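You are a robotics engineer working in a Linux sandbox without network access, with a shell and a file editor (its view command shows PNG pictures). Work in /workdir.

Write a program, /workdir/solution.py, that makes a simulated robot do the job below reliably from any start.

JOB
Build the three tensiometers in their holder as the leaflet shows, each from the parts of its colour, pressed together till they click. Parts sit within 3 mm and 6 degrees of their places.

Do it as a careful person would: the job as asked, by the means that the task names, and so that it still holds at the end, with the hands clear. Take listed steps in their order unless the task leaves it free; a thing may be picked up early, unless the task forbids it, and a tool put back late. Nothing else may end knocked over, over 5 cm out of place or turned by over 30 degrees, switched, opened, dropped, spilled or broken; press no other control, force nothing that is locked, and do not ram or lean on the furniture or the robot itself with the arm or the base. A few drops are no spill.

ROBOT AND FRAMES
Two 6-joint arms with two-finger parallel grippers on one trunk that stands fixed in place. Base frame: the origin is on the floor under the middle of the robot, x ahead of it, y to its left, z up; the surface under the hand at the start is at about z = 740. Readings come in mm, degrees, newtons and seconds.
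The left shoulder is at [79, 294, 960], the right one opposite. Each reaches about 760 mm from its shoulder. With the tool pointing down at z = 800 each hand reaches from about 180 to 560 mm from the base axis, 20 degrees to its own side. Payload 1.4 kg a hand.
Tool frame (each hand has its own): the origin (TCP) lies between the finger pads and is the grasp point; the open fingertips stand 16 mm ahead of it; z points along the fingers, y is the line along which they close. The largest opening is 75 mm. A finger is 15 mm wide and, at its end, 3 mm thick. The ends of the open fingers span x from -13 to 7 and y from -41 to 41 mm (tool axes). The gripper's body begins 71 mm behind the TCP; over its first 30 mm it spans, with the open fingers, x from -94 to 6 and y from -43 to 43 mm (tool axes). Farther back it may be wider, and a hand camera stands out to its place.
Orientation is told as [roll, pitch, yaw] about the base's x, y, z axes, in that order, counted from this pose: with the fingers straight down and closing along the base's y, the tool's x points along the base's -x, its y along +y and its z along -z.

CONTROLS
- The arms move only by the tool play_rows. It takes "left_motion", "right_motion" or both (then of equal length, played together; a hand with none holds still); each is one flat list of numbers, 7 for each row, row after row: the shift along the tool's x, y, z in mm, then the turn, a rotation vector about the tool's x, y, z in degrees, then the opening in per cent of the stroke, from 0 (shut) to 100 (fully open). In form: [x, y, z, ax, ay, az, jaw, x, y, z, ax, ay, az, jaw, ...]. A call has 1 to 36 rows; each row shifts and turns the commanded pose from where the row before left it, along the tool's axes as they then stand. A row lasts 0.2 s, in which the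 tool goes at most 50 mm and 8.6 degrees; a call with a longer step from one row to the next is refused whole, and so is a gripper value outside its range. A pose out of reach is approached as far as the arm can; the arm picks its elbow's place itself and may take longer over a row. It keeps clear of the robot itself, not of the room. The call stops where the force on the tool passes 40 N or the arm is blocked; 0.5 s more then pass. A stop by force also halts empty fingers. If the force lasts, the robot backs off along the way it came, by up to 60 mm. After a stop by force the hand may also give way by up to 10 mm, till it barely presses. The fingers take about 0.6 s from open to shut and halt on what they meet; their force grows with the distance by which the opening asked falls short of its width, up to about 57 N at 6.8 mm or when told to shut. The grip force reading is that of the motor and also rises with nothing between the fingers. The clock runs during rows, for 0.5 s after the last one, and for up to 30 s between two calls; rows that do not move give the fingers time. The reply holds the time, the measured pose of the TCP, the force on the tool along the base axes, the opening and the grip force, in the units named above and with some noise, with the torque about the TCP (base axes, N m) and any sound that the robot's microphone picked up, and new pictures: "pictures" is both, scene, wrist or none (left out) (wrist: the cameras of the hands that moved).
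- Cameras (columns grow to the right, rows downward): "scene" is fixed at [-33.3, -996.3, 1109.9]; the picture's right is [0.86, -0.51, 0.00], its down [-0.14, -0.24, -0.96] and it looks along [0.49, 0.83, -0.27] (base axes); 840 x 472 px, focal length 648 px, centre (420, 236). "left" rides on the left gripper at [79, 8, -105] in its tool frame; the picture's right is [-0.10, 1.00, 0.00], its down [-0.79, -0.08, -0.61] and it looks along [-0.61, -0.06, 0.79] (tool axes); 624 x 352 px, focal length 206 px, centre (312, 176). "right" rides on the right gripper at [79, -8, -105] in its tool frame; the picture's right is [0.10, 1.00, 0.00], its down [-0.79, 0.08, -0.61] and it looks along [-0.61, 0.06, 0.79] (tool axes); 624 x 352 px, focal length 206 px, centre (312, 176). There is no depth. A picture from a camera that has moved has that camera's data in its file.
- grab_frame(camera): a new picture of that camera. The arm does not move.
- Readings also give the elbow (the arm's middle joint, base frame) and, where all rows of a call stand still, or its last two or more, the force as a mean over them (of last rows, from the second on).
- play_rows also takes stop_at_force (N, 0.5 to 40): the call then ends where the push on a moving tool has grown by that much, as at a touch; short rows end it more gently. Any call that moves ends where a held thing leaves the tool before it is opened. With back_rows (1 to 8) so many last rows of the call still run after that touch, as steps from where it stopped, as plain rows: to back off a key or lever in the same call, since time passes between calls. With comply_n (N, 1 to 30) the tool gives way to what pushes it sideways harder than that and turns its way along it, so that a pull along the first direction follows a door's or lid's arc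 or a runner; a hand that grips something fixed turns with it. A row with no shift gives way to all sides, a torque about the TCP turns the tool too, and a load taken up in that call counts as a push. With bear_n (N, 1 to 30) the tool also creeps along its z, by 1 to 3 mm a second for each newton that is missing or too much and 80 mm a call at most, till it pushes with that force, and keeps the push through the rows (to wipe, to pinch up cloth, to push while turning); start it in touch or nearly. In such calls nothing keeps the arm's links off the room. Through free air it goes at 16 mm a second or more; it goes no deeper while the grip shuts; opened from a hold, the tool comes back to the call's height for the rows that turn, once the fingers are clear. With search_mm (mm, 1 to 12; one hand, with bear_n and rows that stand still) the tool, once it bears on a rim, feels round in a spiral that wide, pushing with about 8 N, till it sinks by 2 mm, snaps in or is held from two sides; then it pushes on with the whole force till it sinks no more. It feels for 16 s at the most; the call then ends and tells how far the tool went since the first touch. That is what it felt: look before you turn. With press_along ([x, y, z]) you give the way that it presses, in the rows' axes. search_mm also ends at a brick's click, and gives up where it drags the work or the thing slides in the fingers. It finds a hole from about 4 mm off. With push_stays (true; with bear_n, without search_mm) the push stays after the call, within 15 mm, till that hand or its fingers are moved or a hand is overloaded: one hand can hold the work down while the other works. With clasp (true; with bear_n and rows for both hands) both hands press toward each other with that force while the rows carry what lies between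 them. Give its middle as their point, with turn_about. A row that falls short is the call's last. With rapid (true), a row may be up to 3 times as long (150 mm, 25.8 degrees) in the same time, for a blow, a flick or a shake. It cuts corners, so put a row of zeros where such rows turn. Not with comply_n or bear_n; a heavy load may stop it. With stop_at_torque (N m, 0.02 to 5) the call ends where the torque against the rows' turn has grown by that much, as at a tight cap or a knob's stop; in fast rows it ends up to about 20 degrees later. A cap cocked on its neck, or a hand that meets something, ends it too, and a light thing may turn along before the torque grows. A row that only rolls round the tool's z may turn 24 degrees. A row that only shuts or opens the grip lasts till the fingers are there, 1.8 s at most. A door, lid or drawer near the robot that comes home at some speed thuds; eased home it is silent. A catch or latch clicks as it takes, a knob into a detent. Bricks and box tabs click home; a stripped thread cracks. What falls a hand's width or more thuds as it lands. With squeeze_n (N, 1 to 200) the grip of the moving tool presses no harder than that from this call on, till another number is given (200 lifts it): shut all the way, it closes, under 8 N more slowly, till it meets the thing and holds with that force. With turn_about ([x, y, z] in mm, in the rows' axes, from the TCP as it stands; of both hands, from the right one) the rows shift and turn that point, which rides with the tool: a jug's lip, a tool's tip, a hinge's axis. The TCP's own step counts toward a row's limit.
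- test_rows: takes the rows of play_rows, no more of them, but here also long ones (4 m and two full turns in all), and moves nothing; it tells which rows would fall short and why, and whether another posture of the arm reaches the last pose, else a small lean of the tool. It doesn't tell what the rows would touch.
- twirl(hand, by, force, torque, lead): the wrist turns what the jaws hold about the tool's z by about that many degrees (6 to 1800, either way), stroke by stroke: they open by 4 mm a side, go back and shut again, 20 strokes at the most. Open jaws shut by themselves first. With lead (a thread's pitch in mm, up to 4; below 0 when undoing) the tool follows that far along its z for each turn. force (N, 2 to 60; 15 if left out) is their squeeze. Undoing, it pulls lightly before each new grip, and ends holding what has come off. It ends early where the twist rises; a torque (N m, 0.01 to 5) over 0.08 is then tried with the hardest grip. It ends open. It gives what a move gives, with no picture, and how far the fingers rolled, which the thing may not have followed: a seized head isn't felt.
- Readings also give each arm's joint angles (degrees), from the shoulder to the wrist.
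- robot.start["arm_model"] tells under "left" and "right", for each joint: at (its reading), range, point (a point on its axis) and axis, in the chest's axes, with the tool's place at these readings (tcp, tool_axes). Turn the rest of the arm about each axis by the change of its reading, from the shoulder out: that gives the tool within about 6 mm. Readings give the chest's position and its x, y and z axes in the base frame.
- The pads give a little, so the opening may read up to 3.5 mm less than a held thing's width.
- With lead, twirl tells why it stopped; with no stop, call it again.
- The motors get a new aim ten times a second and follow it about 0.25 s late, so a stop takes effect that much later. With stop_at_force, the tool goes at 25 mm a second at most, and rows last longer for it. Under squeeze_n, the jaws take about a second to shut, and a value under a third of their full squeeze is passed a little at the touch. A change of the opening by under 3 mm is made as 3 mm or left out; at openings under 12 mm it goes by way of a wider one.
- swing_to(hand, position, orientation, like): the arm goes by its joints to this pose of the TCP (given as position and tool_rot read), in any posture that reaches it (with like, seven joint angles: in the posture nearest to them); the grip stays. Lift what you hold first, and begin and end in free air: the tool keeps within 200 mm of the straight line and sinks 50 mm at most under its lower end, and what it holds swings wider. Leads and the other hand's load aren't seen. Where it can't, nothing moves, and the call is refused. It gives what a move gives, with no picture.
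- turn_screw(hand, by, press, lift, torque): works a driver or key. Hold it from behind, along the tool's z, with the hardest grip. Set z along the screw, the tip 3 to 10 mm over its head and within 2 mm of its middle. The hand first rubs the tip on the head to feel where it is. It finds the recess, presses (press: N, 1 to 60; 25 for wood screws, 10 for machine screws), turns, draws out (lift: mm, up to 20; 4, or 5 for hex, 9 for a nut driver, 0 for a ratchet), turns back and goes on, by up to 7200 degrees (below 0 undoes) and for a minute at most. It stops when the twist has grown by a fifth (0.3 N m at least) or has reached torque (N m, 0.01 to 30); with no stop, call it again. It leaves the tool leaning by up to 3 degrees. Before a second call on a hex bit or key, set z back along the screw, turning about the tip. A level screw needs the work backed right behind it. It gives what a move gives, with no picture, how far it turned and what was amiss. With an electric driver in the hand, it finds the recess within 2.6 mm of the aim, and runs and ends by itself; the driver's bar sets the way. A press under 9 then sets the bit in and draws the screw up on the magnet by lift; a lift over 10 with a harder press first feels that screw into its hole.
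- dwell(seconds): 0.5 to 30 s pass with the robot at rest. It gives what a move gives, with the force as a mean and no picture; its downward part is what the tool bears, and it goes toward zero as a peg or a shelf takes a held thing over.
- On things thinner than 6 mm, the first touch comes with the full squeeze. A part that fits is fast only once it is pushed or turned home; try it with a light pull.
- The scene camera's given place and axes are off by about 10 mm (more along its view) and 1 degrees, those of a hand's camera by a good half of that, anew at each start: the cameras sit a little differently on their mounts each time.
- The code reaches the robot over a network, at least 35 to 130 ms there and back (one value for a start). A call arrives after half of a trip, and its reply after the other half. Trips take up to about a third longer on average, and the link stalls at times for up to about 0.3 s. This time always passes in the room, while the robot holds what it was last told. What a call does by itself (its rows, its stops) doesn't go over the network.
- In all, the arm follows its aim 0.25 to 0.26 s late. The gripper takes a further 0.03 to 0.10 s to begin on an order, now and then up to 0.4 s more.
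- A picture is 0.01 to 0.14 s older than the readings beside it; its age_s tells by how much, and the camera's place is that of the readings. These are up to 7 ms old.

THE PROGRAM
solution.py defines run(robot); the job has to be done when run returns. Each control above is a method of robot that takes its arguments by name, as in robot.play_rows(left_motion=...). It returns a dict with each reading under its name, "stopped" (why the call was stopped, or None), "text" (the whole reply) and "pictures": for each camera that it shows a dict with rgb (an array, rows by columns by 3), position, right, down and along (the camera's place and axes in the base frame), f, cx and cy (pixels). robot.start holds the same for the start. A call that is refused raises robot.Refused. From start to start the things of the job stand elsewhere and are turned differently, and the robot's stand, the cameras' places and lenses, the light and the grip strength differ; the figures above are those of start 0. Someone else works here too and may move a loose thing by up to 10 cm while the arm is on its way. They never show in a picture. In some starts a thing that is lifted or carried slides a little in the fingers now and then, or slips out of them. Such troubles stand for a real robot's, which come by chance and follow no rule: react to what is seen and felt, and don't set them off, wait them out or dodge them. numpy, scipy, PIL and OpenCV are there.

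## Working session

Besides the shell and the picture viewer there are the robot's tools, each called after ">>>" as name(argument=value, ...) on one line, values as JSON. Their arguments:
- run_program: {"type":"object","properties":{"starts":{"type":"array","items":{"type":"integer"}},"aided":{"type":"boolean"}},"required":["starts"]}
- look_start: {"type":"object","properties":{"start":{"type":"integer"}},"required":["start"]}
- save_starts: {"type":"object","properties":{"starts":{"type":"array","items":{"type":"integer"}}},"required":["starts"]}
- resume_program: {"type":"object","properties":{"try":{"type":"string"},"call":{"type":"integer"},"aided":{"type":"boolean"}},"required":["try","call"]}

Start 0 reads:
clock: 0.0
left_position: [341.9, 196.1, 973.4]
left_tool_rot: [-0.3, 0.1, -0.1]
left_contact_force: [-0.8, -0.3, -0.6]
left_ft_torque: [0.0, 0.03, 0.0]
left_width: 75.0
left_grasp_force: 0.0
left_joint angles: [17.5, 15.3, 0.0, 88.6, 76.0, 89.7, 17.4]
left_elbow: [145.8, 272.9, 1215.0]
right_position: [291.2, -414.5, 970.0]
right_tool_rot: [-0.5, 0.0, -0.1]
right_contact_force: [1.0, 0.1, 1.1]
right_ft_torque: [-0.02, -0.02, 0.01]
right_width: 75.0
right_grasp_force: 0.1
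right_joint angles: [-22.4, 5.5, 0.0, 101.1, 73.3, 90.4, -22.3]
right_elbow: [101.9, -316.9, 1223.0]
chest position: [0.0, 0.1, 960.1]
chest axes: [[1.0, 0.0004, 0.0], [-0.0004, 1.0, 0.0], [0.0, 0.0, 1.0]]
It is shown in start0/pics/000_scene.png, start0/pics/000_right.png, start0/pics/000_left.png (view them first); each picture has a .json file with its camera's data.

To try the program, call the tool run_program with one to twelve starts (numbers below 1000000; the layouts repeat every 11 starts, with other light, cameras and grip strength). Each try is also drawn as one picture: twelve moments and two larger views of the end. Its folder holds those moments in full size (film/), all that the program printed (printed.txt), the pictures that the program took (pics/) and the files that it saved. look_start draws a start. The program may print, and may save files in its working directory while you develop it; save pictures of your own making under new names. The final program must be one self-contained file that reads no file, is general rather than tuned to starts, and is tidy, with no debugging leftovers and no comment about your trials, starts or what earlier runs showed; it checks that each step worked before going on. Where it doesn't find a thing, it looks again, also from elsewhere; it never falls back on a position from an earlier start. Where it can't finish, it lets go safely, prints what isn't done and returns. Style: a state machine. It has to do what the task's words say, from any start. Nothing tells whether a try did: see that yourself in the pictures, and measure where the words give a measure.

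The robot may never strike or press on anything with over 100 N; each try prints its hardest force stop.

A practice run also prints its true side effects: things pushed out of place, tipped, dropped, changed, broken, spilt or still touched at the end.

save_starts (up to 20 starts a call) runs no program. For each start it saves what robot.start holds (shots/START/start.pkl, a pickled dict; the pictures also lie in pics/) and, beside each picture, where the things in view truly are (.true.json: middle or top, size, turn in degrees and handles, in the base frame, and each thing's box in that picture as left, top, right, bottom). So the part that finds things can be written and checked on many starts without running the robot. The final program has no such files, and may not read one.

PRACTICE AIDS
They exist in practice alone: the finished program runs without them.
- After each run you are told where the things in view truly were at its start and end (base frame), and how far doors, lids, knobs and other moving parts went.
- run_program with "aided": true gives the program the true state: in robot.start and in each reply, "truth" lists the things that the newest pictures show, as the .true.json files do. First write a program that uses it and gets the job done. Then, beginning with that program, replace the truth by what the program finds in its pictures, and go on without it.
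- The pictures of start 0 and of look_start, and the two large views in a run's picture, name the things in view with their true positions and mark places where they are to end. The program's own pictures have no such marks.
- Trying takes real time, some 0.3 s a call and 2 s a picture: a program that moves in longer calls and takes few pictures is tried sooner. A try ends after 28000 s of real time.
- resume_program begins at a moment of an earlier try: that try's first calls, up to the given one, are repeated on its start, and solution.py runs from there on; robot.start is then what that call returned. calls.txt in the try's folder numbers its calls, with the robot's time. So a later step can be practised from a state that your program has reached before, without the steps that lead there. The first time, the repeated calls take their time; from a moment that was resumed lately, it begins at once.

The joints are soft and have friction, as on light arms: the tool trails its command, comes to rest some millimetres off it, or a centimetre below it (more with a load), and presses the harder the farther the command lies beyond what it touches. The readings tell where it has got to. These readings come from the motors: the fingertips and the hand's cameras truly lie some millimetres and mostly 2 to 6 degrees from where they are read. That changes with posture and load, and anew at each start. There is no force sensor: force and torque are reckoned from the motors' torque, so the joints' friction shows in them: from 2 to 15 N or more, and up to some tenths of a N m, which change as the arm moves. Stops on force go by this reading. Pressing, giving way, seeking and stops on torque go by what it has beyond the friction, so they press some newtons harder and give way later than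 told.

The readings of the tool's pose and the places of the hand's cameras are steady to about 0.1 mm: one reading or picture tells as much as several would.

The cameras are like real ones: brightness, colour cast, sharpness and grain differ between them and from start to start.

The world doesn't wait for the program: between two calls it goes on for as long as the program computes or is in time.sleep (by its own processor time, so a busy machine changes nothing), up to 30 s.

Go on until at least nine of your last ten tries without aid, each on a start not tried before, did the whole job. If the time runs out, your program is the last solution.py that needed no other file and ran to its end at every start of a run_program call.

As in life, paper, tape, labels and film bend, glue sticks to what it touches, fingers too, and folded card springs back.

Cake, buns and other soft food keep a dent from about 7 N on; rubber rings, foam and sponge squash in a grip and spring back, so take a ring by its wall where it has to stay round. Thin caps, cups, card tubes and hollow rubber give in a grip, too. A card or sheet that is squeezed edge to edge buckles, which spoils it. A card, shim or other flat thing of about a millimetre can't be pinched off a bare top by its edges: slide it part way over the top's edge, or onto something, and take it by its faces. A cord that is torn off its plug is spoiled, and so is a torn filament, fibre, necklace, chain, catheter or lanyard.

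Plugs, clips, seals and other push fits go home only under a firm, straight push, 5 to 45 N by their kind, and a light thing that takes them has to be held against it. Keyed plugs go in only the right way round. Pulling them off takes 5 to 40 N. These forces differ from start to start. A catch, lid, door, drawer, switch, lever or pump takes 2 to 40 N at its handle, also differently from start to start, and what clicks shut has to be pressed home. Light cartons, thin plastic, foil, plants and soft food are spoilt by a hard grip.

```bash
cd /workdir; ls -laR . | head -60; cat start0/pics/*.json; nproc; free -g; python3 -V
```

```text
.:
total 16
drwxr-xr-x  4 agent agent 4096 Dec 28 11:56 .
drwxr-xr-x 22 root  root  4096 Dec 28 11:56 ..
drwxr-xr-x  2 agent agent 4096 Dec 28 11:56 pics
drwxr-xr-x  3 agent agent 4096 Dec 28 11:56 start0

./pics:
total 8
drwxr-xr-x 2 agent agent 4096 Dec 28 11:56 .
drwxr-xr-x 4 agent agent 4096 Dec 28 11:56 ..

./start0:
total 12
drwxr-xr-x 3 agent agent 4096 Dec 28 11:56 .
drwxr-xr-x 4 agent agent 4096 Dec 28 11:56 ..
drwxr-xr-x 2 agent agent 4096 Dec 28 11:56 pics

./start0/pics:
total 1188
drwxr-xr-x 2 agent agent   4096 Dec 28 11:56 .
drwxr-xr-x 3 agent agent   4096 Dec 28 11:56 ..
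-rw-r--r-- 1 agent agent    197 Jan  1  1970 000_left.json
-rw-r--r-- 1 agent agent 333638 Jan  1  1970 000_left.png
-rw-r--r-- 1 agent agent    197 Jan  1  1970 000_right.json
-rw-r--r-- 1 agent agent 326378 Jan  1  1970 000_right.png
-rw-r--r-- 1 agent agent    197 Jan  1  1970 000_scene.json
-rw-r--r-- 1 agent agent 531948 Jan  1  1970 000_scene.png
{"position": [263.0, 204.7, 1078.8], "right": [0.0993, 0.9951, -0.0062], "down": [0.7881, -0.0749, 0.6111], "along": [0.6075, -0.0655, -0.7916], "f": 205.6, "cx": 312.0, "cy": 176.0, "age_s": 0.04}{"position": [212.1, -421.6, 1075.0], "right": [-0.0951, 0.9955, -0.0083], "down": [0.788, 0.0804, 0.6104], "along": [0.6082, 0.0515, -0.7921], "f": 205.6, "cx": 312.0, "cy": 176.0, "age_s": 0.031}{"position": [-33.3, -996.3, 1109.9], "right": [0.8628, -0.5055, 0.0], "down": [-0.1384, -0.2363, -0.9618], "along": [0.4862, 0.8298, -0.2738], "f": 648.4, "cx": 420.0, "cy": 236.0, "age_s": 0.077}2
               total        used        free      shared  buff/cache   available
Mem:               3           0           3           0           0           3
Swap:              0           0           0
Python 3.13.15
```

View /workdir/start0/pics/000_scene.png

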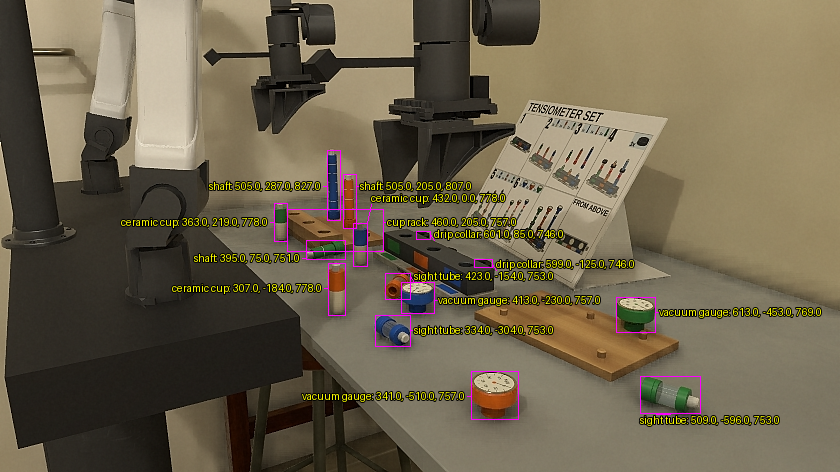

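View /workdir/start0/pics/000_right.png

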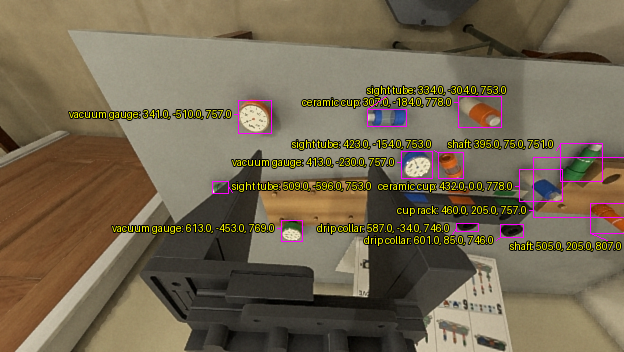

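View /workdir/start0/pics/000_left.png

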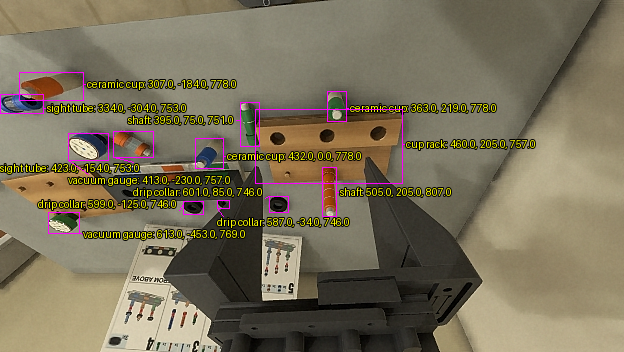

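>>> save_starts(starts=[0,1,2,3,4,5,6,7,8,9,10])

```text
shots/0: start.pkl, pics/000_scene.true.json, pics/000_right.true.json, pics/000_left.true.json
shots/1: start.pkl, pics/000_scene.true.json, pics/000_right.true.json, pics/000_left.true.json
shots/2: start.pkl, pics/000_scene.true.json, pics/000_right.true.json, pics/000_left.true.json
shots/3: start.pkl, pics/000_scene.true.json, pics/000_right.true.json, pics/000_left.true.json
shots/4: start.pkl, pics/000_scene.true.json, pics/000_right.true.json, pics/000_left.true.json
shots/5: start.pkl, pics/000_scene.true.json, pics/000_right.true.json, pics/000_left.true.json
shots/6: start.pkl, pics/000_scene.true.json, pics/000_right.true.json, pics/000_left.true.json
shots/7: start.pkl, pics/000_scene.true.json, pics/000_right.true.json, pics/000_left.true.json
shots/8: start.pkl, pics/000_scene.true.json, pics/000_right.true.json, pics/000_left.true.json
shots/9: start.pkl, pics/000_scene.true.json, pics/000_right.true.json, pics/000_left.true.json
shots/10: start.pkl, pics/000_scene.true.json, pics/000_right.true.json, pics/000_left.true.json
```

>>> look_start(start=1)

```text
clock: 0.0
left_position: [297.3, 152.6, 973.3]
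left_tool_rot: [0.1, 0.0, -0.1]
left_contact_force: [-0.6, 0.3, 0.4]
left_ft_torque: [0.02, 0.02, 0.02]
left_width: 75.0
left_grasp_force: 0.1
left_joint angles: [27.7, 10.0, 0.0, 95.3, 74.8, 90.1, 27.6]
left_elbow: [117.8, 269.1, 1220.1]
right_position: [260.4, -464.8, 972.5]
right_tool_rot: [-0.5, 0.1, -0.1]
right_contact_force: [-0.6, 0.3, -0.4]
right_ft_torque: [-0.02, 0.03, -0.01]
right_width: 75.0
right_grasp_force: 0.1
right_joint angles: [-33.8, 4.7, 0.0, 101.4, 73.7, 90.5, -33.6]
right_elbow: [95.2, -323.0, 1223.2]
chest position: [-0.2, -0.1, 959.9]
chest axes: [[1.0, 0.0004, 0.0], [-0.0004, 1.0, 0.0], [0.0, 0.0, 1.0]]
pictures: runs/002_start1/pics/000_scene.png, runs/002_start1/pics/000_right.png, runs/002_start1/pics/000_left.png
```

```bash
cd /workdir; ls -R shots/0 runs; cat shots/0/pics/000_scene.true.json; echo; cat shots/0/pics/000_left.true.json; python3 -c "
import pickle
d=pickle.load(open('shots/0/start.pkl','rb'))
for k,v in d.items():
    if k!='pictures': print(k,':',v)
print({k:{kk:(vv if kk!='rgb' else vv.shape) for kk,vv in v.items()} for k,v in d['pictures'].items()})
"; pip list 2>/dev/null
```

```text
runs:
002_start1

runs/002_start1:
pics

runs/002_start1/pics:
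000_left.json
000_left.png
000_right.json
000_right.png
000_scene.json
000_scene.png

shots/0:
pics
start.pkl

shots/0/pics:
000_left.json
000_left.png
000_left.true.json
000_right.json
000_right.png
000_right.true.json
000_scene.json
000_scene.png
000_scene.true.json
{"time_s": 0.0, "things": [{"name": "ceramic cup", "centre": [363.0, 219.0, 778.0], "size": [24.0, 24.0, 76.0], "yaw": -122.0, "tilt": 0, "foot_top_z": [740.0, 816.0], "box": [274, 203, 287, 241]}, {"name": "drip collar", "centre": [601.0, 85.0, 746.0], "size": [42.0, 42.0, 12.0], "yaw": -52.0, "tilt": 0, "foot_top_z": [740.0, 752.0], "box": [416, 231, 430, 239]}, {"name": "ceramic cup", "centre": [307.0, -184.0, 778.0], "size": [24.0, 24.0, 76.0], "yaw": 151.0, "tilt": 0, "foot_top_z": [740.0, 816.0], "box": [328, 263, 345, 315]}, {"name": "drip collar", "centre": [587.0, -34.0, 746.0], "size": [42.0, 42.0, 12.0], "yaw": 60.0, "tilt": 0, "foot_top_z": [740.0, 752.0]}, {"name": "ceramic cup", "centre": [432.0, 0.0, 778.0], "size": [24.0, 24.0, 76.0], "yaw": -153.0, "tilt": 0, "foot_top_z": [740.0, 816.0], "box": [353, 223, 367, 266]}, {"name": "drip collar", "centre": [599.0, -125.0, 746.0], "size": [42.0, 42.0, 12.0], "yaw": -23.0, "tilt": 0, "foot_top_z": [740.0, 752.0], "box": [474, 259, 492, 267]}, {"name": "shaft", "centre": [395.0, 75.0, 751.0], "size": [26.0, 26.0, 70.0], "yaw": 113.0, "tilt": 94, "foot_top_z": [734.0, 769.0], "box": [306, 240, 345, 259]}, {"name": "sight tube", "centre": [509.0, -596.0, 753.0], "size": [26.0, 26.0, 56.0], "yaw": -67.0, "tilt": 90, "foot_top_z": [740.0, 766.0], "box": [640, 376, 700, 413]}, {"name": "vacuum gauge", "centre": [613.0, -453.0, 769.0], "size": [48.0, 48.0, 34.0], "yaw": 40.0, "tilt": 0, "foot_top_z": [752.0, 786.0], "box": [616, 297, 655, 332]}, {"name":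 "shaft", "centre": [505.0, 205.0, 807.0], "size": [26.0, 26.0, 110.0], "yaw": -90.0, "tilt": 0, "foot_top_z": [752.0, 862.0], "box": [343, 174, 356, 228]}, {"name": "sight tube", "centre": [423.0, -154.0, 753.0], "size": [26.0, 26.0, 56.0], "yaw": 43.0, "tilt": 90, "foot_top_z": [740.0, 766.0], "box": [385, 273, 410, 299]}, {"name": "vacuum gauge", "centre": [341.0, -510.0, 757.0], "size": [48.0, 48.0, 34.0], "yaw": 70.0, "tilt": 0, "foot_top_z": [740.0, 774.0], "box": [471, 371, 518, 419]}, {"name": "shaft", "centre": [505.0, 287.0, 827.0], "size": [26.0, 26.0, 150.0], "yaw": -90.0, "tilt": 0, "foot_top_z": [752.0, 902.0], "box": [327, 150, 340, 220]}, {"name": "sight tube", "centre": [334.0, -304.0, 753.0], "size": [26.0, 26.0, 56.0], "yaw": -86.0, "tilt": 90, "foot_top_z": [740.0, 766.0], "box": [375, 315, 410, 346]}, {"name": "vacuum gauge", "centre": [413.0, -230.0, 757.0], "size": [48.0, 48.0, 34.0], "yaw": -9.0, "tilt": 0, "foot_top_z": [740.0, 774.0], "box": [401, 282, 434, 313]}, {"name": "cup rack", "centre": [460.0, 205.0, 757.0], "size": [230.0, 140.0, 34.0], "yaw": -90.0, "tilt": 0, "foot_top_z": [740.0, 774.0], "box": [287, 209, 383, 251]}]}
{"time_s": 0.0, "things": [{"name": "ceramic cup", "centre": [363.0, 219.0, 778.0], "size": [24.0, 24.0, 76.0], "yaw": -122.0, "tilt": 0, "foot_top_z": [740.0, 816.0], "box": [327, 91, 346, 121]}, {"name": "drip collar", "centre": [601.0, 85.0, 746.0], "size": [42.0, 42.0, 12.0], "yaw": -52.0, "tilt": 0, "foot_top_z": [740.0, 752.0], "box": [269, 196, 288, 212]}, {"name": "ceramic cup", "centre": [307.0, -184.0, 778.0], "size": [24.0, 24.0, 76.0], "yaw": 151.0, "tilt": 0, "foot_top_z": [740.0, 816.0], "box": [19, 72, 83, 100]}, {"name": "drip collar", "centre": [587.0, -34.0, 746.0], "size": [42.0, 42.0, 12.0], "yaw":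 60.0, "tilt": 0, "foot_top_z": [740.0, 752.0], "box": [217, 200, 229, 208]}, {"name": "ceramic cup", "centre": [432.0, 0.0, 778.0], "size": [24.0, 24.0, 76.0], "yaw": -153.0, "tilt": 0, "foot_top_z": [740.0, 816.0], "box": [195, 138, 223, 168]}, {"name": "drip collar", "centre": [599.0, -125.0, 746.0], "size": [42.0, 42.0, 12.0], "yaw": -23.0, "tilt": 0, "foot_top_z": [740.0, 752.0], "box": [183, 201, 203, 214]}, {"name": "shaft", "centre": [395.0, 75.0, 751.0], "size": [26.0, 26.0, 70.0], "yaw": 113.0, "tilt": 94, "foot_top_z": [734.0, 769.0], "box": [240, 102, 259, 146]}, {"name": "sight tube", "centre": [509.0, -596.0, 753.0], "size": [26.0, 26.0, 56.0], "yaw": -67.0, "tilt": 90, "foot_top_z": [740.0, 766.0]}, {"name": "vacuum gauge", "centre": [613.0, -453.0, 769.0], "size": [48.0, 48.0, 34.0], "yaw": 40.0, "tilt": 0, "foot_top_z": [752.0, 786.0], "box": [48, 212, 79, 233]}, {"name": "shaft", "centre": [505.0, 205.0, 807.0], "size": [26.0, 26.0, 110.0], "yaw": -90.0, "tilt": 0, "foot_top_z": [752.0, 862.0], "box": [322, 167, 336, 216]}, {"name": "sight tube", "centre": [423.0, -154.0, 753.0], "size": [26.0, 26.0, 56.0], "yaw": 43.0, "tilt": 90, "foot_top_z": [740.0, 766.0], "box": [113, 131, 153, 157]}, {"name": "vacuum gauge", "centre": [341.0, -510.0, 757.0], "size": [48.0, 48.0, 34.0], "yaw": 70.0, "tilt": 0, "foot_top_z": [740.0, 774.0]}, {"name": "shaft", "centre": [505.0, 287.0, 827.0], "size": [26.0, 26.0, 150.0], "yaw": -90.0, "tilt": 0, "foot_top_z": [752.0, 902.0]}, {"name": "sight tube", "centre": [334.0, -304.0, 753.0], "size": [26.0, 26.0, 56.0], "yaw": -86.0, "tilt": 90, "foot_top_z": [740.0, 766.0], "box": [0, 94, 43, 113]}, {"name": "vacuum gauge", "centre": [413.0, -230.0, 757.0], "size": [48.0, 48.0, 34.0], "yaw": -9.0, "tilt": 0, "foot_top_z": [740.0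, 774.0], "box": [68, 133, 108, 160]}, {"name": "cup rack", "centre": [460.0, 205.0, 757.0], "size": [230.0, 140.0, 34.0], "yaw": -90.0, "tilt": 0, "foot_top_z": [740.0, 774.0], "box": [255, 109, 402, 183]}]}stopped : None
text : clock: 0.0
left_position: [341.9, 196.1, 973.4]
left_tool_rot: [-0.3, 0.1, -0.1]
left_contact_force: [-0.8, -0.3, -0.6]
left_ft_torque: [0.0, 0.03, 0.0]
left_width: 75.0
left_grasp_force: 0.0
left_joint angles: [17.5, 15.3, 0.0, 88.6, 76.0, 89.7, 17.4]
left_elbow: [145.8, 272.9, 1215.0]
right_position: [291.2, -414.5, 970.0]
right_tool_rot: [-0.5, 0.0, -0.1]
right_contact_force: [1.0, 0.1, 1.1]
right_ft_torque: [-0.02, -0.02, 0.01]
right_width: 75.0
right_grasp_force: 0.1
right_joint angles: [-22.4, 5.5, 0.0, 101.1, 73.3, 90.4, -22.3]
right_elbow: [101.9, -316.9, 1223.0]
chest position: [0.0, 0.1, 960.1]
chest axes: [[1.0, 0.0004, 0.0], [-0.0004, 1.0, 0.0], [0.0, 0.0, 1.0]]
clock : 0.0
left_position : [341.9, 196.1, 973.4]
left_tool_rot : [-0.3, 0.1, -0.1]
left_contact_force : [-0.8, -0.3, -0.6]
left_ft_torque : [0.0, 0.03, 0.0]
left_width : 75.0
left_grasp_force : 0.0
left_joint angles : [17.5, 15.3, 0.0, 88.6, 76.0, 89.7, 17.4]
left_elbow : [145.8, 272.9, 1215.0]
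right_position : [291.2, -414.5, 970.0]
right_tool_rot : [-0.5, 0.0, -0.1]
right_contact_force : [1.0, 0.1, 1.1]
right_ft_torque : [-0.02, -0.02, 0.01]
right_width : 75.0
right_grasp_force : 0.1
right_joint angles : [-22.4, 5.5, 0.0, 101.1, 73.3, 90.4, -22.3]
right_elbow : [101.9, -316.9, 1223.0]
chest position : [0.0, 0.1, 960.1]
chest axes : [[1.0, 0.0004, 0.0], [-0.0004, 1.0, 0.0], [0.0, 0.0, 1.0]]
arm_model : {'left': {'at': [17.54, 15.34, 0.0, 88.62, 76.0, 89.67, 17.44], 'range': [[-148.0, 173.0], [-88.0, 118.0], [0.0, 0.0], [2.0, 175.0], [-88.0, 88.0], [2.0, 178.0], [-118.0, 118.0]], 'point': [[60.0, 300.0, -40.9], [79.1, 294.0, 0.0], [79.1, 294.0, 0.0], [145.7, 272.9, 254.6], [386.2, 196.9, 253.7], [423.9, 185.0, 179.7], [386.2, 196.7, 144.4]], 'axis': [[0.0, 0.0, -1.0], [0.3013, 0.9535, 0.0], [0.0, 0.0, 0.0], [0.3013, 0.9535, 0.0], [0.3013, 0.9535, 0.0], [0.9535, -0.3013, 0.0006], [0.0011, 0.0057, 1.0]], 'slides': [False, False, False, False, False, False, False], 'tcp': [342.1, 196.0, 13.4], 'tool_axes': [[-1.0, 0.0017, 0.0011], [0.0017, 1.0, -0.0057], [-0.0011, -0.0057, -1.0]]}, 'right': {'at': [-22.4, 5.5, 0.0, 101.08, 73.28, 90.45, -22.27], 'range': [[-148.0, 173.0], [-88.0, 118.0], [0.0, 0.0], [2.0, 175.0], [-88.0, 88.0], [2.0, 178.0], [-118.0, 118.0]], 'point': [[60.0, -300.0, -40.9], [78.5, -307.6, 0.0], [78.5, -307.6, 0.0], [101.9, -317.2, 262.8], [334.8, -413.2, 250.4], [371.5, -428.4, 176.5], [335.0, -413.6, 141.1]], 'axis': [[0.0, 0.0, 1.0], [0.381, 0.9246, 0.0], [0.0, 0.0, 0.0], [0.381, 0.9246, 0.0], [0.381, 0.9246, 0.0], [-0.9246, 0.381, -0.0025], [-0.0007, -0.0082, -1.0]], 'slides': [False, False, False, False, False, False, False], 'tcp': [290.9, -414.6, 10.1], 'tool_axes': [[-1.0, 0.0022, 0.0007], [0.0022, 1.0, -0.0082], [-0.0007, -0.0082, -1.0]]}}
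{'scene': {'position': array([ -33.3, -996.3, 1109.9]), 'right': array([ 0.8628, -0.5055,  0.    ]), 'down': array([-0.1384, -0.2363, -0.9618]), 'along': array([ 0.4862,  0.8298, -0.2738]), 'f': 648.4, 'cx': 420.0, 'cy': 236.0, 'age_s': 0.077, 'rgb': (472, 840, 3)}, 'right': {'position': array([ 212.1, -421.6, 1075. ]), 'right': array([-0.0951,  0.9955, -0.0083]), 'down': array([0.788 , 0.0804, 0.6104]), 'along': array([ 0.6082,  0.0515, -0.7921]), 'f': 205.6, 'cx': 312.0, 'cy': 176.0, 'age_s': 0.031, 'rgb': (352, 624, 3)}, 'left': {'position': array([ 263. ,  204.7, 1078.8]), 'right': array([ 0.0993,  0.9951, -0.0062]), 'down': array([ 0.7881, -0.0749,  0.6111]), 'along': array([ 0.6075, -0.0655, -0.7916]), 'f': 205.6, 'cx': 312.0, 'cy': 176.0, 'age_s': 0.04, 'rgb': (352, 624, 3)}}
```

View /workdir/runs/002_start1/pics/000_scene.png

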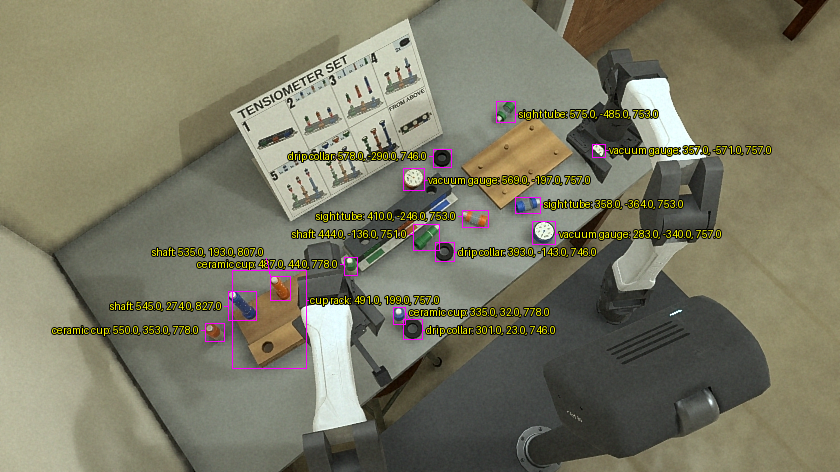

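```bash
cd /workdir; mkdir -p v; python3 -c "
import pickle,numpy as np
from PIL import Image
ims=[pickle.load(open(f'shots/{i}/start.pkl','rb'))['pictures'] for i in range(11)]
for i,p in enumerate(ims): print(i,{k:(v['rgb'].shape,v['f'],v['position']) for k,v in p.items()})
for g,idx in enumerate([range(0,4),range(4,8),range(8,11)]):
    W=Image.new('RGB',(1680,944))
    for n,i in enumerate(idx):
        W.paste(Image.fromarray(ims[i]['scene']['rgb']),((n%2)*840,(n//2)*472))
    W.save(f'v/scenes{g}.png')
"
python3 - <<'E'
import json,glob
for i in range(11):
    th={}
    for f in glob.glob(f'/workdir/shots/{i}/pics/*.true.json'):
        for t in json.load(open(f))['things']:
            th[(t['name'],tuple(t['centre']))]=t
    print('start',i)
    for k in sorted(th):
        t=th[k]; print('   ',t['name'],t['centre'],t['size'],t['yaw'],t['tilt'],t['foot_top_z'],{a:b for a,b in t.items() if a not in ('name','centre','size','yaw','tilt','foot_top_z','box')} or '')
E
```

```text
0 {'scene': ((472, 840, 3), 648.4, array([ -33.3, -996.3, 1109.9])), 'right': ((352, 624, 3), 205.6, array([ 212.1, -421.6, 1075. ])), 'left': ((352, 624, 3), 205.6, array([ 263. ,  204.7, 1078.8]))}
1 {'scene': ((472, 840, 3), 648.4, array([  56.6,  217.6, 2123.6])), 'right': ((352, 624, 3), 205.6, array([ 181. , -471. , 1077.5])), 'left': ((352, 624, 3), 205.6, array([ 217.9,  160.4, 1078.6]))}
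2 {'scene': ((472, 840, 3), 648.4, array([ 116.1, -307.7, 2124.7])), 'right': ((352, 624, 3), 205.6, array([ 228.1, -308.7, 1115.6])), 'left': ((352, 624, 3), 205.6, array([ 184.5,   79.2, 1117.3]))}
3 {'scene': ((472, 840, 3), 636.2, array([ 114.9,  -72.3, 1796.5])), 'right': ((352, 624, 3), 205.6, array([ 215.1, -411.4, 1076.7])), 'left': ((352, 624, 3), 205.6, array([ 239.2,  240.6, 1099.7]))}
4 {'scene': ((472, 840, 3), 636.6, array([  27.1,  -35.7, 1797.5])), 'right': ((352, 624, 3), 205.6, array([ 210.1, -425.6, 1101.1])), 'left': ((352, 624, 3), 205.6, array([ 278.2,  241.6, 1078.4]))}
5 {'scene': ((472, 840, 3), 639.9, array([ 268.2,  -74.6, 1879.6])), 'right': ((352, 624, 3), 205.6, array([ 216.4, -409. , 1076.8])), 'left': ((352, 624, 3), 205.6, array([ 266.5,  277.6, 1078.4]))}
6 {'scene': ((472, 840, 3), 576.9, array([ 108.5, -379.3, 1896.4])), 'right': ((352, 624, 3), 205.6, array([ 228.4, -308.5, 1112.9])), 'left': ((352, 624, 3), 205.6, array([ 210. ,  175.6, 1112.2]))}
7 {'scene': ((472, 840, 3), 481.7, array([ 183. , -211.3, 1810. ])), 'right': ((352, 624, 3), 205.6, array([ 219.8, -407.4, 1116. ])), 'left': ((352, 624, 3), 205.6, array([ 207.4,  279.4, 1132.7]))}
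8 {'scene': ((472, 840, 3), 554.9, array([  24.6, -832.2, 1937.9])), 'right': ((352, 624, 3), 205.6, array([ 217.8, -407.5, 1078. ])), 'left': ((352, 624, 3), 205.6, array([ 273.9,  284. , 1078.1]))}
9 {'scene': ((472, 840, 3), 478.3, array([ 222.2, -795.6, 1654.9])), 'right': ((352, 624, 3), 205.6, array([ 286.4, -224.5, 1078.1])), 'left': ((352, 624, 3), 205.6, array([ 238.4,  111.3, 1079. ]))}
10 {'scene': ((472, 840, 3), 648.4, array([ 345.5,  -17.3, 1877.3])), 'right': ((352, 624, 3), 205.6, array([ 242. ,  -98.7, 1078. ])), 'left': ((352, 624, 3), 205.6, array([ 261.2,  208.4, 1078.1]))}
start 0
    ceramic cup [307.0, -184.0, 778.0] [24.0, 24.0, 76.0] 151.0 0 [740.0, 816.0] 
    ceramic cup [363.0, 219.0, 778.0] [24.0, 24.0, 76.0] -122.0 0 [740.0, 816.0] 
    ceramic cup [432.0, 0.0, 778.0] [24.0, 24.0, 76.0] -153.0 0 [740.0, 816.0] 
    cup rack [460.0, 205.0, 757.0] [230.0, 140.0, 34.0] -90.0 0 [740.0, 774.0] 
    drip collar [587.0, -34.0, 746.0] [42.0, 42.0, 12.0] 60.0 0 [740.0, 752.0] 
    drip collar [599.0, -125.0, 746.0] [42.0, 42.0, 12.0] -23.0 0 [740.0, 752.0] 
    drip collar [601.0, 85.0, 746.0] [42.0, 42.0, 12.0] -52.0 0 [740.0, 752.0] 
    shaft [395.0, 75.0, 751.0] [26.0, 26.0, 70.0] 113.0 94 [734.0, 769.0] 
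    shaft [505.0, 205.0, 807.0] [26.0, 26.0, 110.0] -90.0 0 [752.0, 862.0] 
    shaft [505.0, 287.0, 827.0] [26.0, 26.0, 150.0] -90.0 0 [752.0, 902.0] 
    sight tube [334.0, -304.0, 753.0] [26.0, 26.0, 56.0] -86.0 90 [740.0, 766.0] 
    sight tube [423.0, -154.0, 753.0] [26.0, 26.0, 56.0] 43.0 90 [740.0, 766.0] 
    sight tube [509.0, -596.0, 753.0] [26.0, 26.0, 56.0] -67.0 90 [740.0, 766.0] 
    vacuum gauge [341.0, -510.0, 757.0] [48.0, 48.0, 34.0] 70.0 0 [740.0, 774.0] 
    vacuum gauge [413.0, -230.0, 757.0] [48.0, 48.0, 34.0] -9.0 0 [740.0, 774.0] 
    vacuum gauge [613.0, -453.0, 769.0] [48.0, 48.0, 34.0] 40.0 0 [752.0, 786.0] 
start 1
    ceramic cup [335.0, 32.0, 778.0] [24.0, 24.0, 76.0] 125.0 0 [740.0, 816.0] 
    ceramic cup [487.0, 44.0, 778.0] [24.0, 24.0, 76.0] 62.0 0 [740.0, 816.0] 
    ceramic cup [550.0, 353.0, 778.0] [24.0, 24.0, 76.0] -140.0 0 [740.0, 816.0] 
    cup rack [491.0, 199.0, 757.0] [230.0, 140.0, 34.0] -97.0 0 [740.0, 774.0] 
    drip collar [301.0, 23.0, 746.0] [42.0, 42.0, 12.0] 11.0 0 [740.0, 752.0] 
    drip collar [393.0, -143.0, 746.0] [42.0, 42.0, 12.0] -31.0 0 [740.0, 752.0] 
    drip collar [578.0, -290.0, 746.0] [42.0, 42.0, 12.0] -93.0 0 [740.0, 752.0] 
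    shaft [444.0, -136.0, 751.0] [26.0, 26.0, 70.0] -173.0 94 [734.0, 769.0] 
    shaft [535.0, 193.0, 807.0] [26.0, 26.0, 110.0] -97.0 0 [752.0, 862.0] 
    shaft [545.0, 274.0, 827.0] [26.0, 26.0, 150.0] -97.0 0 [752.0, 902.0] 
    sight tube [358.0, -364.0, 753.0] [26.0, 26.0, 56.0] -112.0 90 [740.0, 766.0] 
    sight tube [410.0, -246.0, 753.0] [26.0, 26.0, 56.0] 31.0 90 [740.0, 766.0] 
    sight tube [575.0, -485.0, 753.0] [26.0, 26.0, 56.0] 102.0 90 [740.0, 766.0] 
    vacuum gauge [283.0, -340.0, 757.0] [48.0, 48.0, 34.0] -113.0 0 [740.0, 774.0] 
    vacuum gauge [357.0, -571.0, 757.0] [48.0, 48.0, 34.0] -76.0 0 [740.0, 774.0] 
    vacuum gauge [569.0, -197.0, 757.0] [48.0, 48.0, 34.0] 155.0 0 [740.0, 774.0] 
start 2
    ceramic cup [345.0, -113.0, 752.0] [24.0, 24.0, 76.0] -173.0 88 [738.0, 766.0] 
    ceramic cup [375.0, -308.0, 752.0] [24.0, 24.0, 76.0] -50.0 88 [737.0, 767.0] 
    ceramic cup [375.0, -71.0, 778.0] [24.0, 24.0, 76.0] 78.0 0 [740.0, 816.0] 
    cup rack [550.0, 100.0, 757.0] [230.0, 140.0, 34.0] -115.0 0 [740.0, 774.0] 
    drip collar [362.0, -171.0, 746.0] [42.0, 42.0, 12.0] -73.0 0 [740.0, 752.0] 
    drip collar [371.0, 48.0, 746.0] [42.0, 42.0, 12.0] 51.0 0 [740.0, 752.0] 
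    drip collar [390.0, -398.0, 746.0] [42.0, 42.0, 12.0] 135.0 0 [740.0, 752.0] 
    shaft [490.0, -197.0, 751.0] [26.0, 26.0, 70.0] -131.0 94 [734.0, 769.0] 
    shaft [591.0, 81.0, 807.0] [26.0, 26.0, 110.0] -115.0 0 [752.0, 862.0] 
    shaft [625.0, 156.0, 827.0] [26.0, 26.0, 150.0] -115.0 0 [752.0, 902.0] 
    sight tube [427.0, -401.0, 753.0] [26.0, 26.0, 56.0] -172.0 90 [737.0, 768.0] 
    sight tube [636.0, -245.0, 753.0] [26.0, 26.0, 56.0] 30.0 90 [740.0, 766.0] 
    sight tube [683.0, -318.0, 753.0] [26.0, 26.0, 56.0] 175.0 90 [735.0, 771.0] 
    vacuum gauge [440.0, -284.0, 757.0] [48.0, 48.0, 34.0] -142.0 180 [740.0, 774.0] 
    vacuum gauge [496.0, -586.0, 769.0] [48.0, 48.0, 34.0] -31.0 0 [752.0, 786.0] 
    vacuum gauge [512.0, -362.0, 760.0] [48.0, 48.0, 34.0] -33.0 59 [727.0, 793.0] 
start 3
    ceramic cup [345.0, 353.0, 778.0] [24.0, 24.0, 76.0] 119.0 0 [740.0, 816.0] 
    ceramic cup [473.0, -153.0, 790.0] [24.0, 24.0, 76.0] -166.0 0 [752.0, 828.0] 
    ceramic cup [484.0, 236.0, 790.0] [24.0, 24.0, 76.0] 36.0 0 [752.0, 828.0] 
    cup rack [491.0, 249.0, 757.0] [230.0, 140.0, 34.0] -87.0 0 [740.0, 774.0] 
    drip collar [324.0, 111.0, 746.0] [42.0, 42.0, 12.0] -93.0 0 [740.0, 752.0] 
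    drip collar [364.0, -73.0, 746.0] [42.0, 42.0, 12.0] -48.0 0 [740.0, 752.0] 
    drip collar [410.0, -274.0, 746.0] [42.0, 42.0, 12.0] 68.0 0 [740.0, 752.0] 
    shaft [423.0, -23.0, 751.0] [26.0, 26.0, 70.0] 155.0 94 [734.0, 769.0] 
    shaft [531.0, 333.0, 827.0] [26.0, 26.0, 150.0] -87.0 0 [752.0, 902.0] 
    shaft [536.0, 251.0, 807.0] [26.0, 26.0, 110.0] -87.0 0 [752.0, 862.0] 
    sight tube [302.0, -442.0, 753.0] [26.0, 26.0, 56.0] -150.0 90 [740.0, 766.0] 
    sight tube [314.0, -366.0, 753.0] [26.0, 26.0, 56.0] -142.0 90 [740.0, 766.0] 
    sight tube [593.0, -193.0, 753.0] [26.0, 26.0, 56.0] 101.0 90 [740.0, 766.0] 
    vacuum gauge [352.0, -170.0, 757.0] [48.0, 48.0, 34.0] 142.0 0 [740.0, 774.0] 
    vacuum gauge [437.0, -406.0, 769.0] [48.0, 48.0, 34.0] 143.0 0 [752.0, 786.0] 
    vacuum gauge [572.0, -344.0, 757.0] [48.0, 48.0, 34.0] -161.0 0 [740.0, 774.0] 
start 4
    ceramic cup [308.0, 229.0, 778.0] [24.0, 24.0, 76.0] 3.0 0 [740.0, 816.0] 
    ceramic cup [467.0, 349.0, 778.0] [24.0, 24.0, 76.0] -99.0 0 [740.0, 816.0] 
    ceramic cup [498.0, 54.0, 790.0] [24.0, 24.0, 76.0] 87.0 0 [752.0, 828.0] 
    cup rack [454.0, 163.0, 757.0] [230.0, 140.0, 34.0] -82.0 0 [740.0, 774.0] 
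    drip collar [403.0, -103.0, 746.0] [42.0, 42.0, 12.0] -21.0 0 [740.0, 752.0] 
    drip collar [416.0, -37.0, 746.0] [42.0, 42.0, 12.0] -7.0 0 [740.0, 752.0] 
    drip collar [614.0, -102.0, 746.0] [42.0, 42.0, 12.0] 172.0 0 [740.0, 752.0] 
    shaft [367.0, 151.0, 751.0] [26.0, 26.0, 70.0] 153.0 94 [734.0, 769.0] 
    shaft [487.0, 251.0, 827.0] [26.0, 26.0, 150.0] -82.0 0 [752.0, 902.0] 
    shaft [499.0, 170.0, 807.0] [26.0, 26.0, 110.0] -82.0 0 [752.0, 862.0] 
    sight tube [491.0, -459.0, 753.0] [26.0, 26.0, 56.0] 85.0 90 [735.0, 771.0] 
    sight tube [563.0, -473.0, 753.0] [26.0, 26.0, 56.0] -60.0 90 [740.0, 766.0] 
    sight tube [564.0, -308.0, 753.0] [26.0, 26.0, 56.0] 13.0 90 [740.0, 766.0] 
    vacuum gauge [284.0, -221.0, 757.0] [48.0, 48.0, 34.0] 45.0 0 [740.0, 774.0] 
    vacuum gauge [365.0, -260.0, 757.0] [48.0, 48.0, 34.0] 6.0 0 [740.0, 774.0] 
    vacuum gauge [373.0, -430.0, 769.0] [48.0, 48.0, 34.0] -179.0 0 [752.0, 786.0] 
start 5
    ceramic cup [351.0, 306.0, 778.0] [24.0, 24.0, 76.0] -35.0 0 [740.0, 816.0] 
    ceramic cup [473.0, 79.0, 778.0] [24.0, 24.0, 76.0] 175.0 0 [740.0, 816.0] 
    ceramic cup [565.0, 130.0, 778.0] [24.0, 24.0, 76.0] -130.0 0 [740.0, 816.0] 
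    cup rack [460.0, 205.0, 757.0] [230.0, 140.0, 34.0] -90.0 0 [740.0, 774.0] 
    drip collar [312.0, -115.0, 746.0] [42.0, 42.0, 12.0] 20.0 0 [740.0, 752.0] 
    drip collar [389.0, -56.0, 746.0] [42.0, 42.0, 12.0] -132.0 0 [740.0, 752.0] 
    drip collar [407.0, 47.0, 746.0] [42.0, 42.0, 12.0] 109.0 0 [740.0, 752.0] 
    shaft [460.0, 372.0, 751.0] [26.0, 26.0, 70.0] 48.0 94 [734.0, 769.0] 
    shaft [505.0, 205.0, 807.0] [26.0, 26.0, 110.0] -90.0 0 [752.0, 862.0] 
    shaft [505.0, 287.0, 827.0] [26.0, 26.0, 150.0] -90.0 0 [752.0, 902.0] 
    sight tube [340.0, -325.0, 753.0] [26.0, 26.0, 56.0] -152.0 90 [740.0, 766.0] 
    sight tube [356.0, -563.0, 753.0] [26.0, 26.0, 56.0] 46.0 90 [740.0, 766.0] 
    sight tube [357.0, -79.0, 753.0] [26.0, 26.0, 56.0] 4.0 90 [736.0, 770.0] 
    vacuum gauge [343.0, -494.0, 757.0] [48.0, 48.0, 34.0] 100.0 0 [740.0, 774.0] 
    vacuum gauge [413.0, -401.0, 769.0] [48.0, 48.0, 34.0] 53.0 0 [752.0, 786.0] 
    vacuum gauge [573.0, -332.0, 757.0] [48.0, 48.0, 34.0] -133.0 0 [740.0, 774.0] 
start 6
    ceramic cup [361.0, 161.0, 778.0] [24.0, 24.0, 76.0] -146.0 0 [740.0, 816.0] 
    ceramic cup [393.0, 241.0, 778.0] [24.0, 24.0, 76.0] 160.0 0 [740.0, 816.0] 
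    ceramic cup [429.0, -120.0, 752.0] [24.0, 24.0, 76.0] 109.0 88 [736.0, 767.0] 
    cup rack [580.0, 74.0, 757.0] [230.0, 140.0, 34.0] -106.0 0 [740.0, 774.0] 
    drip collar [361.0, -143.0, 746.0] [42.0, 42.0, 12.0] 152.0 0 [740.0, 752.0] 
    drip collar [374.0, 51.0, 746.0] [42.0, 42.0, 12.0] -5.0 0 [740.0, 752.0] 
    drip collar [436.0, -363.0, 746.0] [42.0, 42.0, 12.0] 142.0 0 [740.0, 752.0] 
    shaft [422.0, -72.0, 751.0] [26.0, 26.0, 70.0] -47.0 94 [734.0, 769.0] 
    shaft [623.0, 62.0, 807.0] [26.0, 26.0, 110.0] -106.0 0 [752.0, 862.0] 
    shaft [646.0, 141.0, 827.0] [26.0, 26.0, 150.0] -106.0 0 [752.0, 902.0] 
    sight tube [423.0, -499.0, 759.0] [26.0, 26.0, 56.0] -169.0 114 [734.0, 784.0] 
    sight tube [450.0, -559.0, 765.0] [26.0, 26.0, 56.0] 2.0 90 [750.0, 780.0] 
    sight tube [493.0, -707.0, 753.0] [26.0, 26.0, 56.0] 34.0 90 [735.0, 771.0] 
    vacuum gauge [470.0, -265.0, 757.0] [48.0, 48.0, 34.0] 134.0 0 [740.0, 774.0] 
    vacuum gauge [649.0, -184.0, 757.0] [48.0, 48.0, 34.0] -114.0 0 [740.0, 774.0] 
    vacuum gauge [654.0, -329.0, 757.0] [48.0, 48.0, 34.0] 130.0 0 [740.0, 774.0] 
start 7
    ceramic cup [287.0, 114.0, 778.0] [24.0, 24.0, 76.0] -51.0 0 [740.0, 816.0] 
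    ceramic cup [480.0, 313.0, 790.0] [24.0, 24.0, 76.0] 64.0 0 [752.0, 828.0] 
    ceramic cup [493.0, 457.0, 752.0] [24.0, 24.0, 76.0] 174.0 88 [736.0, 767.0] 
    drip collar [330.0, -49.0, 746.0] [42.0, 42.0, 12.0] 106.0 0 [740.0, 752.0] 
    drip collar [425.0, -59.0, 746.0] [42.0, 42.0, 12.0] 167.0 0 [740.0, 752.0] 
    drip collar [591.0, 17.0, 746.0] [42.0, 42.0, 12.0] -69.0 0 [740.0, 752.0] 
    peg board [460.0, -375.0, 750.0] [230.0, 140.0, 21.0] -90.0 0 [740.0, 761.0] 
    shaft [519.0, 276.0, 807.0] [26.0, 26.0, 110.0] -101.0 0 [752.0, 862.0] 
    shaft [534.0, 357.0, 827.0] [26.0, 26.0, 150.0] -101.0 0 [752.0, 902.0] 
    shaft [598.0, 91.0, 751.0] [26.0, 26.0, 70.0] -95.0 94 [731.0, 772.0] 
    sight tube [351.0, -117.0, 753.0] [26.0, 26.0, 56.0] 117.0 90 [737.0, 769.0] 
    sight tube [516.0, -385.0, 765.0] [26.0, 26.0, 56.0] -52.0 90 [749.0, 780.0] 
    sight tube [563.0, -247.0, 753.0] [26.0, 26.0, 56.0] -107.0 90 [740.0, 766.0] 
    vacuum gauge [311.0, -423.0, 757.0] [48.0, 48.0, 34.0] -126.0 0 [740.0, 774.0] 
    vacuum gauge [339.0, -321.0, 757.0] [48.0, 48.0, 34.0] -95.0 0 [740.0, 774.0] 
    vacuum gauge [450.0, -240.0, 760.0] [48.0, 48.0, 34.0] 176.0 59 [727.0, 793.0] 
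start 8
    ceramic cup [386.0, 68.0, 778.0] [24.0, 24.0, 76.0] 76.0 0 [740.0, 816.0] 
    ceramic cup [462.0, 334.0, 778.0] [24.0, 24.0, 76.0] 172.0 0 [740.0, 816.0] 
    ceramic cup [588.0, 37.0, 778.0] [24.0, 24.0, 76.0] 5.0 0 [740.0, 816.0] 
    drip collar [342.0, 133.0, 746.0] [42.0, 42.0, 12.0] 35.0 0 [740.0, 752.0] 
    drip collar [598.0, -57.0, 746.0] [42.0, 42.0, 12.0] 48.0 0 [740.0, 752.0] 
    drip collar [640.0, -379.0, 746.0] [42.0, 42.0, 12.0] 79.0 0 [740.0, 752.0] 
    peg board [460.0, -425.0, 750.0] [230.0, 140.0, 21.0] -90.0 0 [740.0, 761.0] 
    shaft [525.0, 389.0, 751.0] [26.0, 26.0, 70.0] 34.0 94 [734.0, 769.0] 
    shaft [595.0, 351.0, 827.0] [26.0, 26.0, 150.0] -62.0 0 [752.0, 902.0] 
    shaft [633.0, 278.0, 807.0] [26.0, 26.0, 110.0] -62.0 0 [752.0, 862.0] 
    sight tube [263.0, -445.0, 753.0] [26.0, 26.0, 56.0] -165.0 90 [735.0, 771.0] 
    sight tube [339.0, -506.0, 753.0] [26.0, 26.0, 56.0] 168.0 90 [740.0, 766.0] 
    sight tube [344.0, -556.0, 753.0] [26.0, 26.0, 56.0] -96.0 90 [740.0, 766.0] 
    vacuum gauge [394.0, -106.0, 757.0] [48.0, 48.0, 34.0] -87.0 0 [740.0, 774.0] 
    vacuum gauge [450.0, -418.0, 769.0] [48.0, 48.0, 34.0] -168.0 0 [752.0, 786.0] 
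    vacuum gauge [592.0, -295.0, 757.0] [48.0, 48.0, 34.0] -83.0 0 [740.0, 774.0] 
start 9
    ceramic cup [278.0, 44.0, 778.0] [24.0, 24.0, 76.0] 129.0 0 [740.0, 816.0] 
    ceramic cup [570.0, 212.0, 778.0] [24.0, 24.0, 76.0] -163.0 0 [740.0, 816.0] 
    ceramic cup [580.0, 71.0, 778.0] [24.0, 24.0, 76.0] -75.0 0 [740.0, 816.0] 
    cup rack [410.0, 155.0, 757.0] [230.0, 140.0, 34.0] -106.0 0 [740.0, 774.0] 
    drip collar [293.0, -353.0, 746.0] [42.0, 42.0, 12.0] -115.0 0 [740.0, 752.0] 
    drip collar [302.0, -256.0, 746.0] [42.0, 42.0, 12.0] -1.0 0 [740.0, 752.0] 
    drip collar [315.0, -40.0, 746.0] [42.0, 42.0, 12.0] -49.0 0 [740.0, 752.0] 
    shaft [282.0, -173.0, 751.0] [26.0, 26.0, 70.0] 122.0 94 [734.0, 769.0] 
    shaft [453.0, 143.0, 807.0] [26.0, 26.0, 110.0] -106.0 0 [752.0, 862.0] 
    shaft [476.0, 221.0, 827.0] [26.0, 26.0, 150.0] -106.0 0 [752.0, 902.0] 
    sight tube [340.0, -424.0, 753.0] [26.0, 26.0, 56.0] -28.0 90 [735.0, 771.0] 
    sight tube [381.0, -211.0, 753.0] [26.0, 26.0, 56.0] -110.0 90 [740.0, 766.0] 
    sight tube [427.0, -239.0, 753.0] [26.0, 26.0, 56.0] -2.0 90 [740.0, 766.0] 
    vacuum gauge [348.0, -562.0, 757.0] [48.0, 48.0, 34.0] 103.0 0 [740.0, 774.0] 
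    vacuum gauge [433.0, -309.0, 757.0] [48.0, 48.0, 34.0] 65.0 0 [740.0, 774.0] 
    vacuum gauge [519.0, -629.0, 757.0] [48.0, 48.0, 34.0] -170.0 0 [740.0, 774.0] 
start 10
    ceramic cup [549.0, -218.0, 752.0] [24.0, 24.0, 76.0] 6.0 88 [736.0, 767.0] 
    ceramic cup [555.0, 318.0, 778.0] [24.0, 24.0, 76.0] 45.0 0 [740.0, 816.0] 
    ceramic cup [671.0, 76.0, 778.0] [24.0, 24.0, 76.0] 80.0 0 [740.0, 816.0] 
    cup rack [481.0, 204.0, 757.0] [230.0, 140.0, 34.0] -102.0 0 [740.0, 774.0] 
    drip collar [410.0, -185.0, 746.0] [42.0, 42.0, 12.0] -134.0 0 [740.0, 752.0] 
    drip collar [459.0, 12.0, 746.0] [42.0, 42.0, 12.0] 11.0 0 [740.0, 752.0] 
    drip collar [531.0, -160.0, 746.0] [42.0, 42.0, 12.0] -90.0 0 [740.0, 752.0] 
    shaft [418.0, 338.0, 751.0] [26.0, 26.0, 70.0] -178.0 94 [734.0, 769.0] 
    shaft [525.0, 195.0, 807.0] [26.0, 26.0, 110.0] -102.0 0 [752.0, 862.0] 
    shaft [542.0, 275.0, 827.0] [26.0, 26.0, 150.0] -102.0 0 [752.0, 902.0] 
    sight tube [465.0, -259.0, 753.0] [26.0, 26.0, 56.0] 134.0 90 [740.0, 766.0] 
    sight tube [680.0, -357.0, 753.0] [26.0, 26.0, 56.0] 90.0 90 [740.0, 766.0] 
    sight tube [683.0, -485.0, 753.0] [26.0, 26.0, 56.0] 145.0 90 [740.0, 766.0] 
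    vacuum gauge [389.0, -216.0, 757.0] [48.0, 48.0, 34.0] 160.0 0 [740.0, 774.0] 
    vacuum gauge [411.0, -366.0, 757.0] [48.0, 48.0, 34.0] -4.0 0 [740.0, 774.0] 
    vacuum gauge [457.0, -487.0, 757.0] [48.0, 48.0, 34.0] 64.0 0 [740.0, 774.0] 
```

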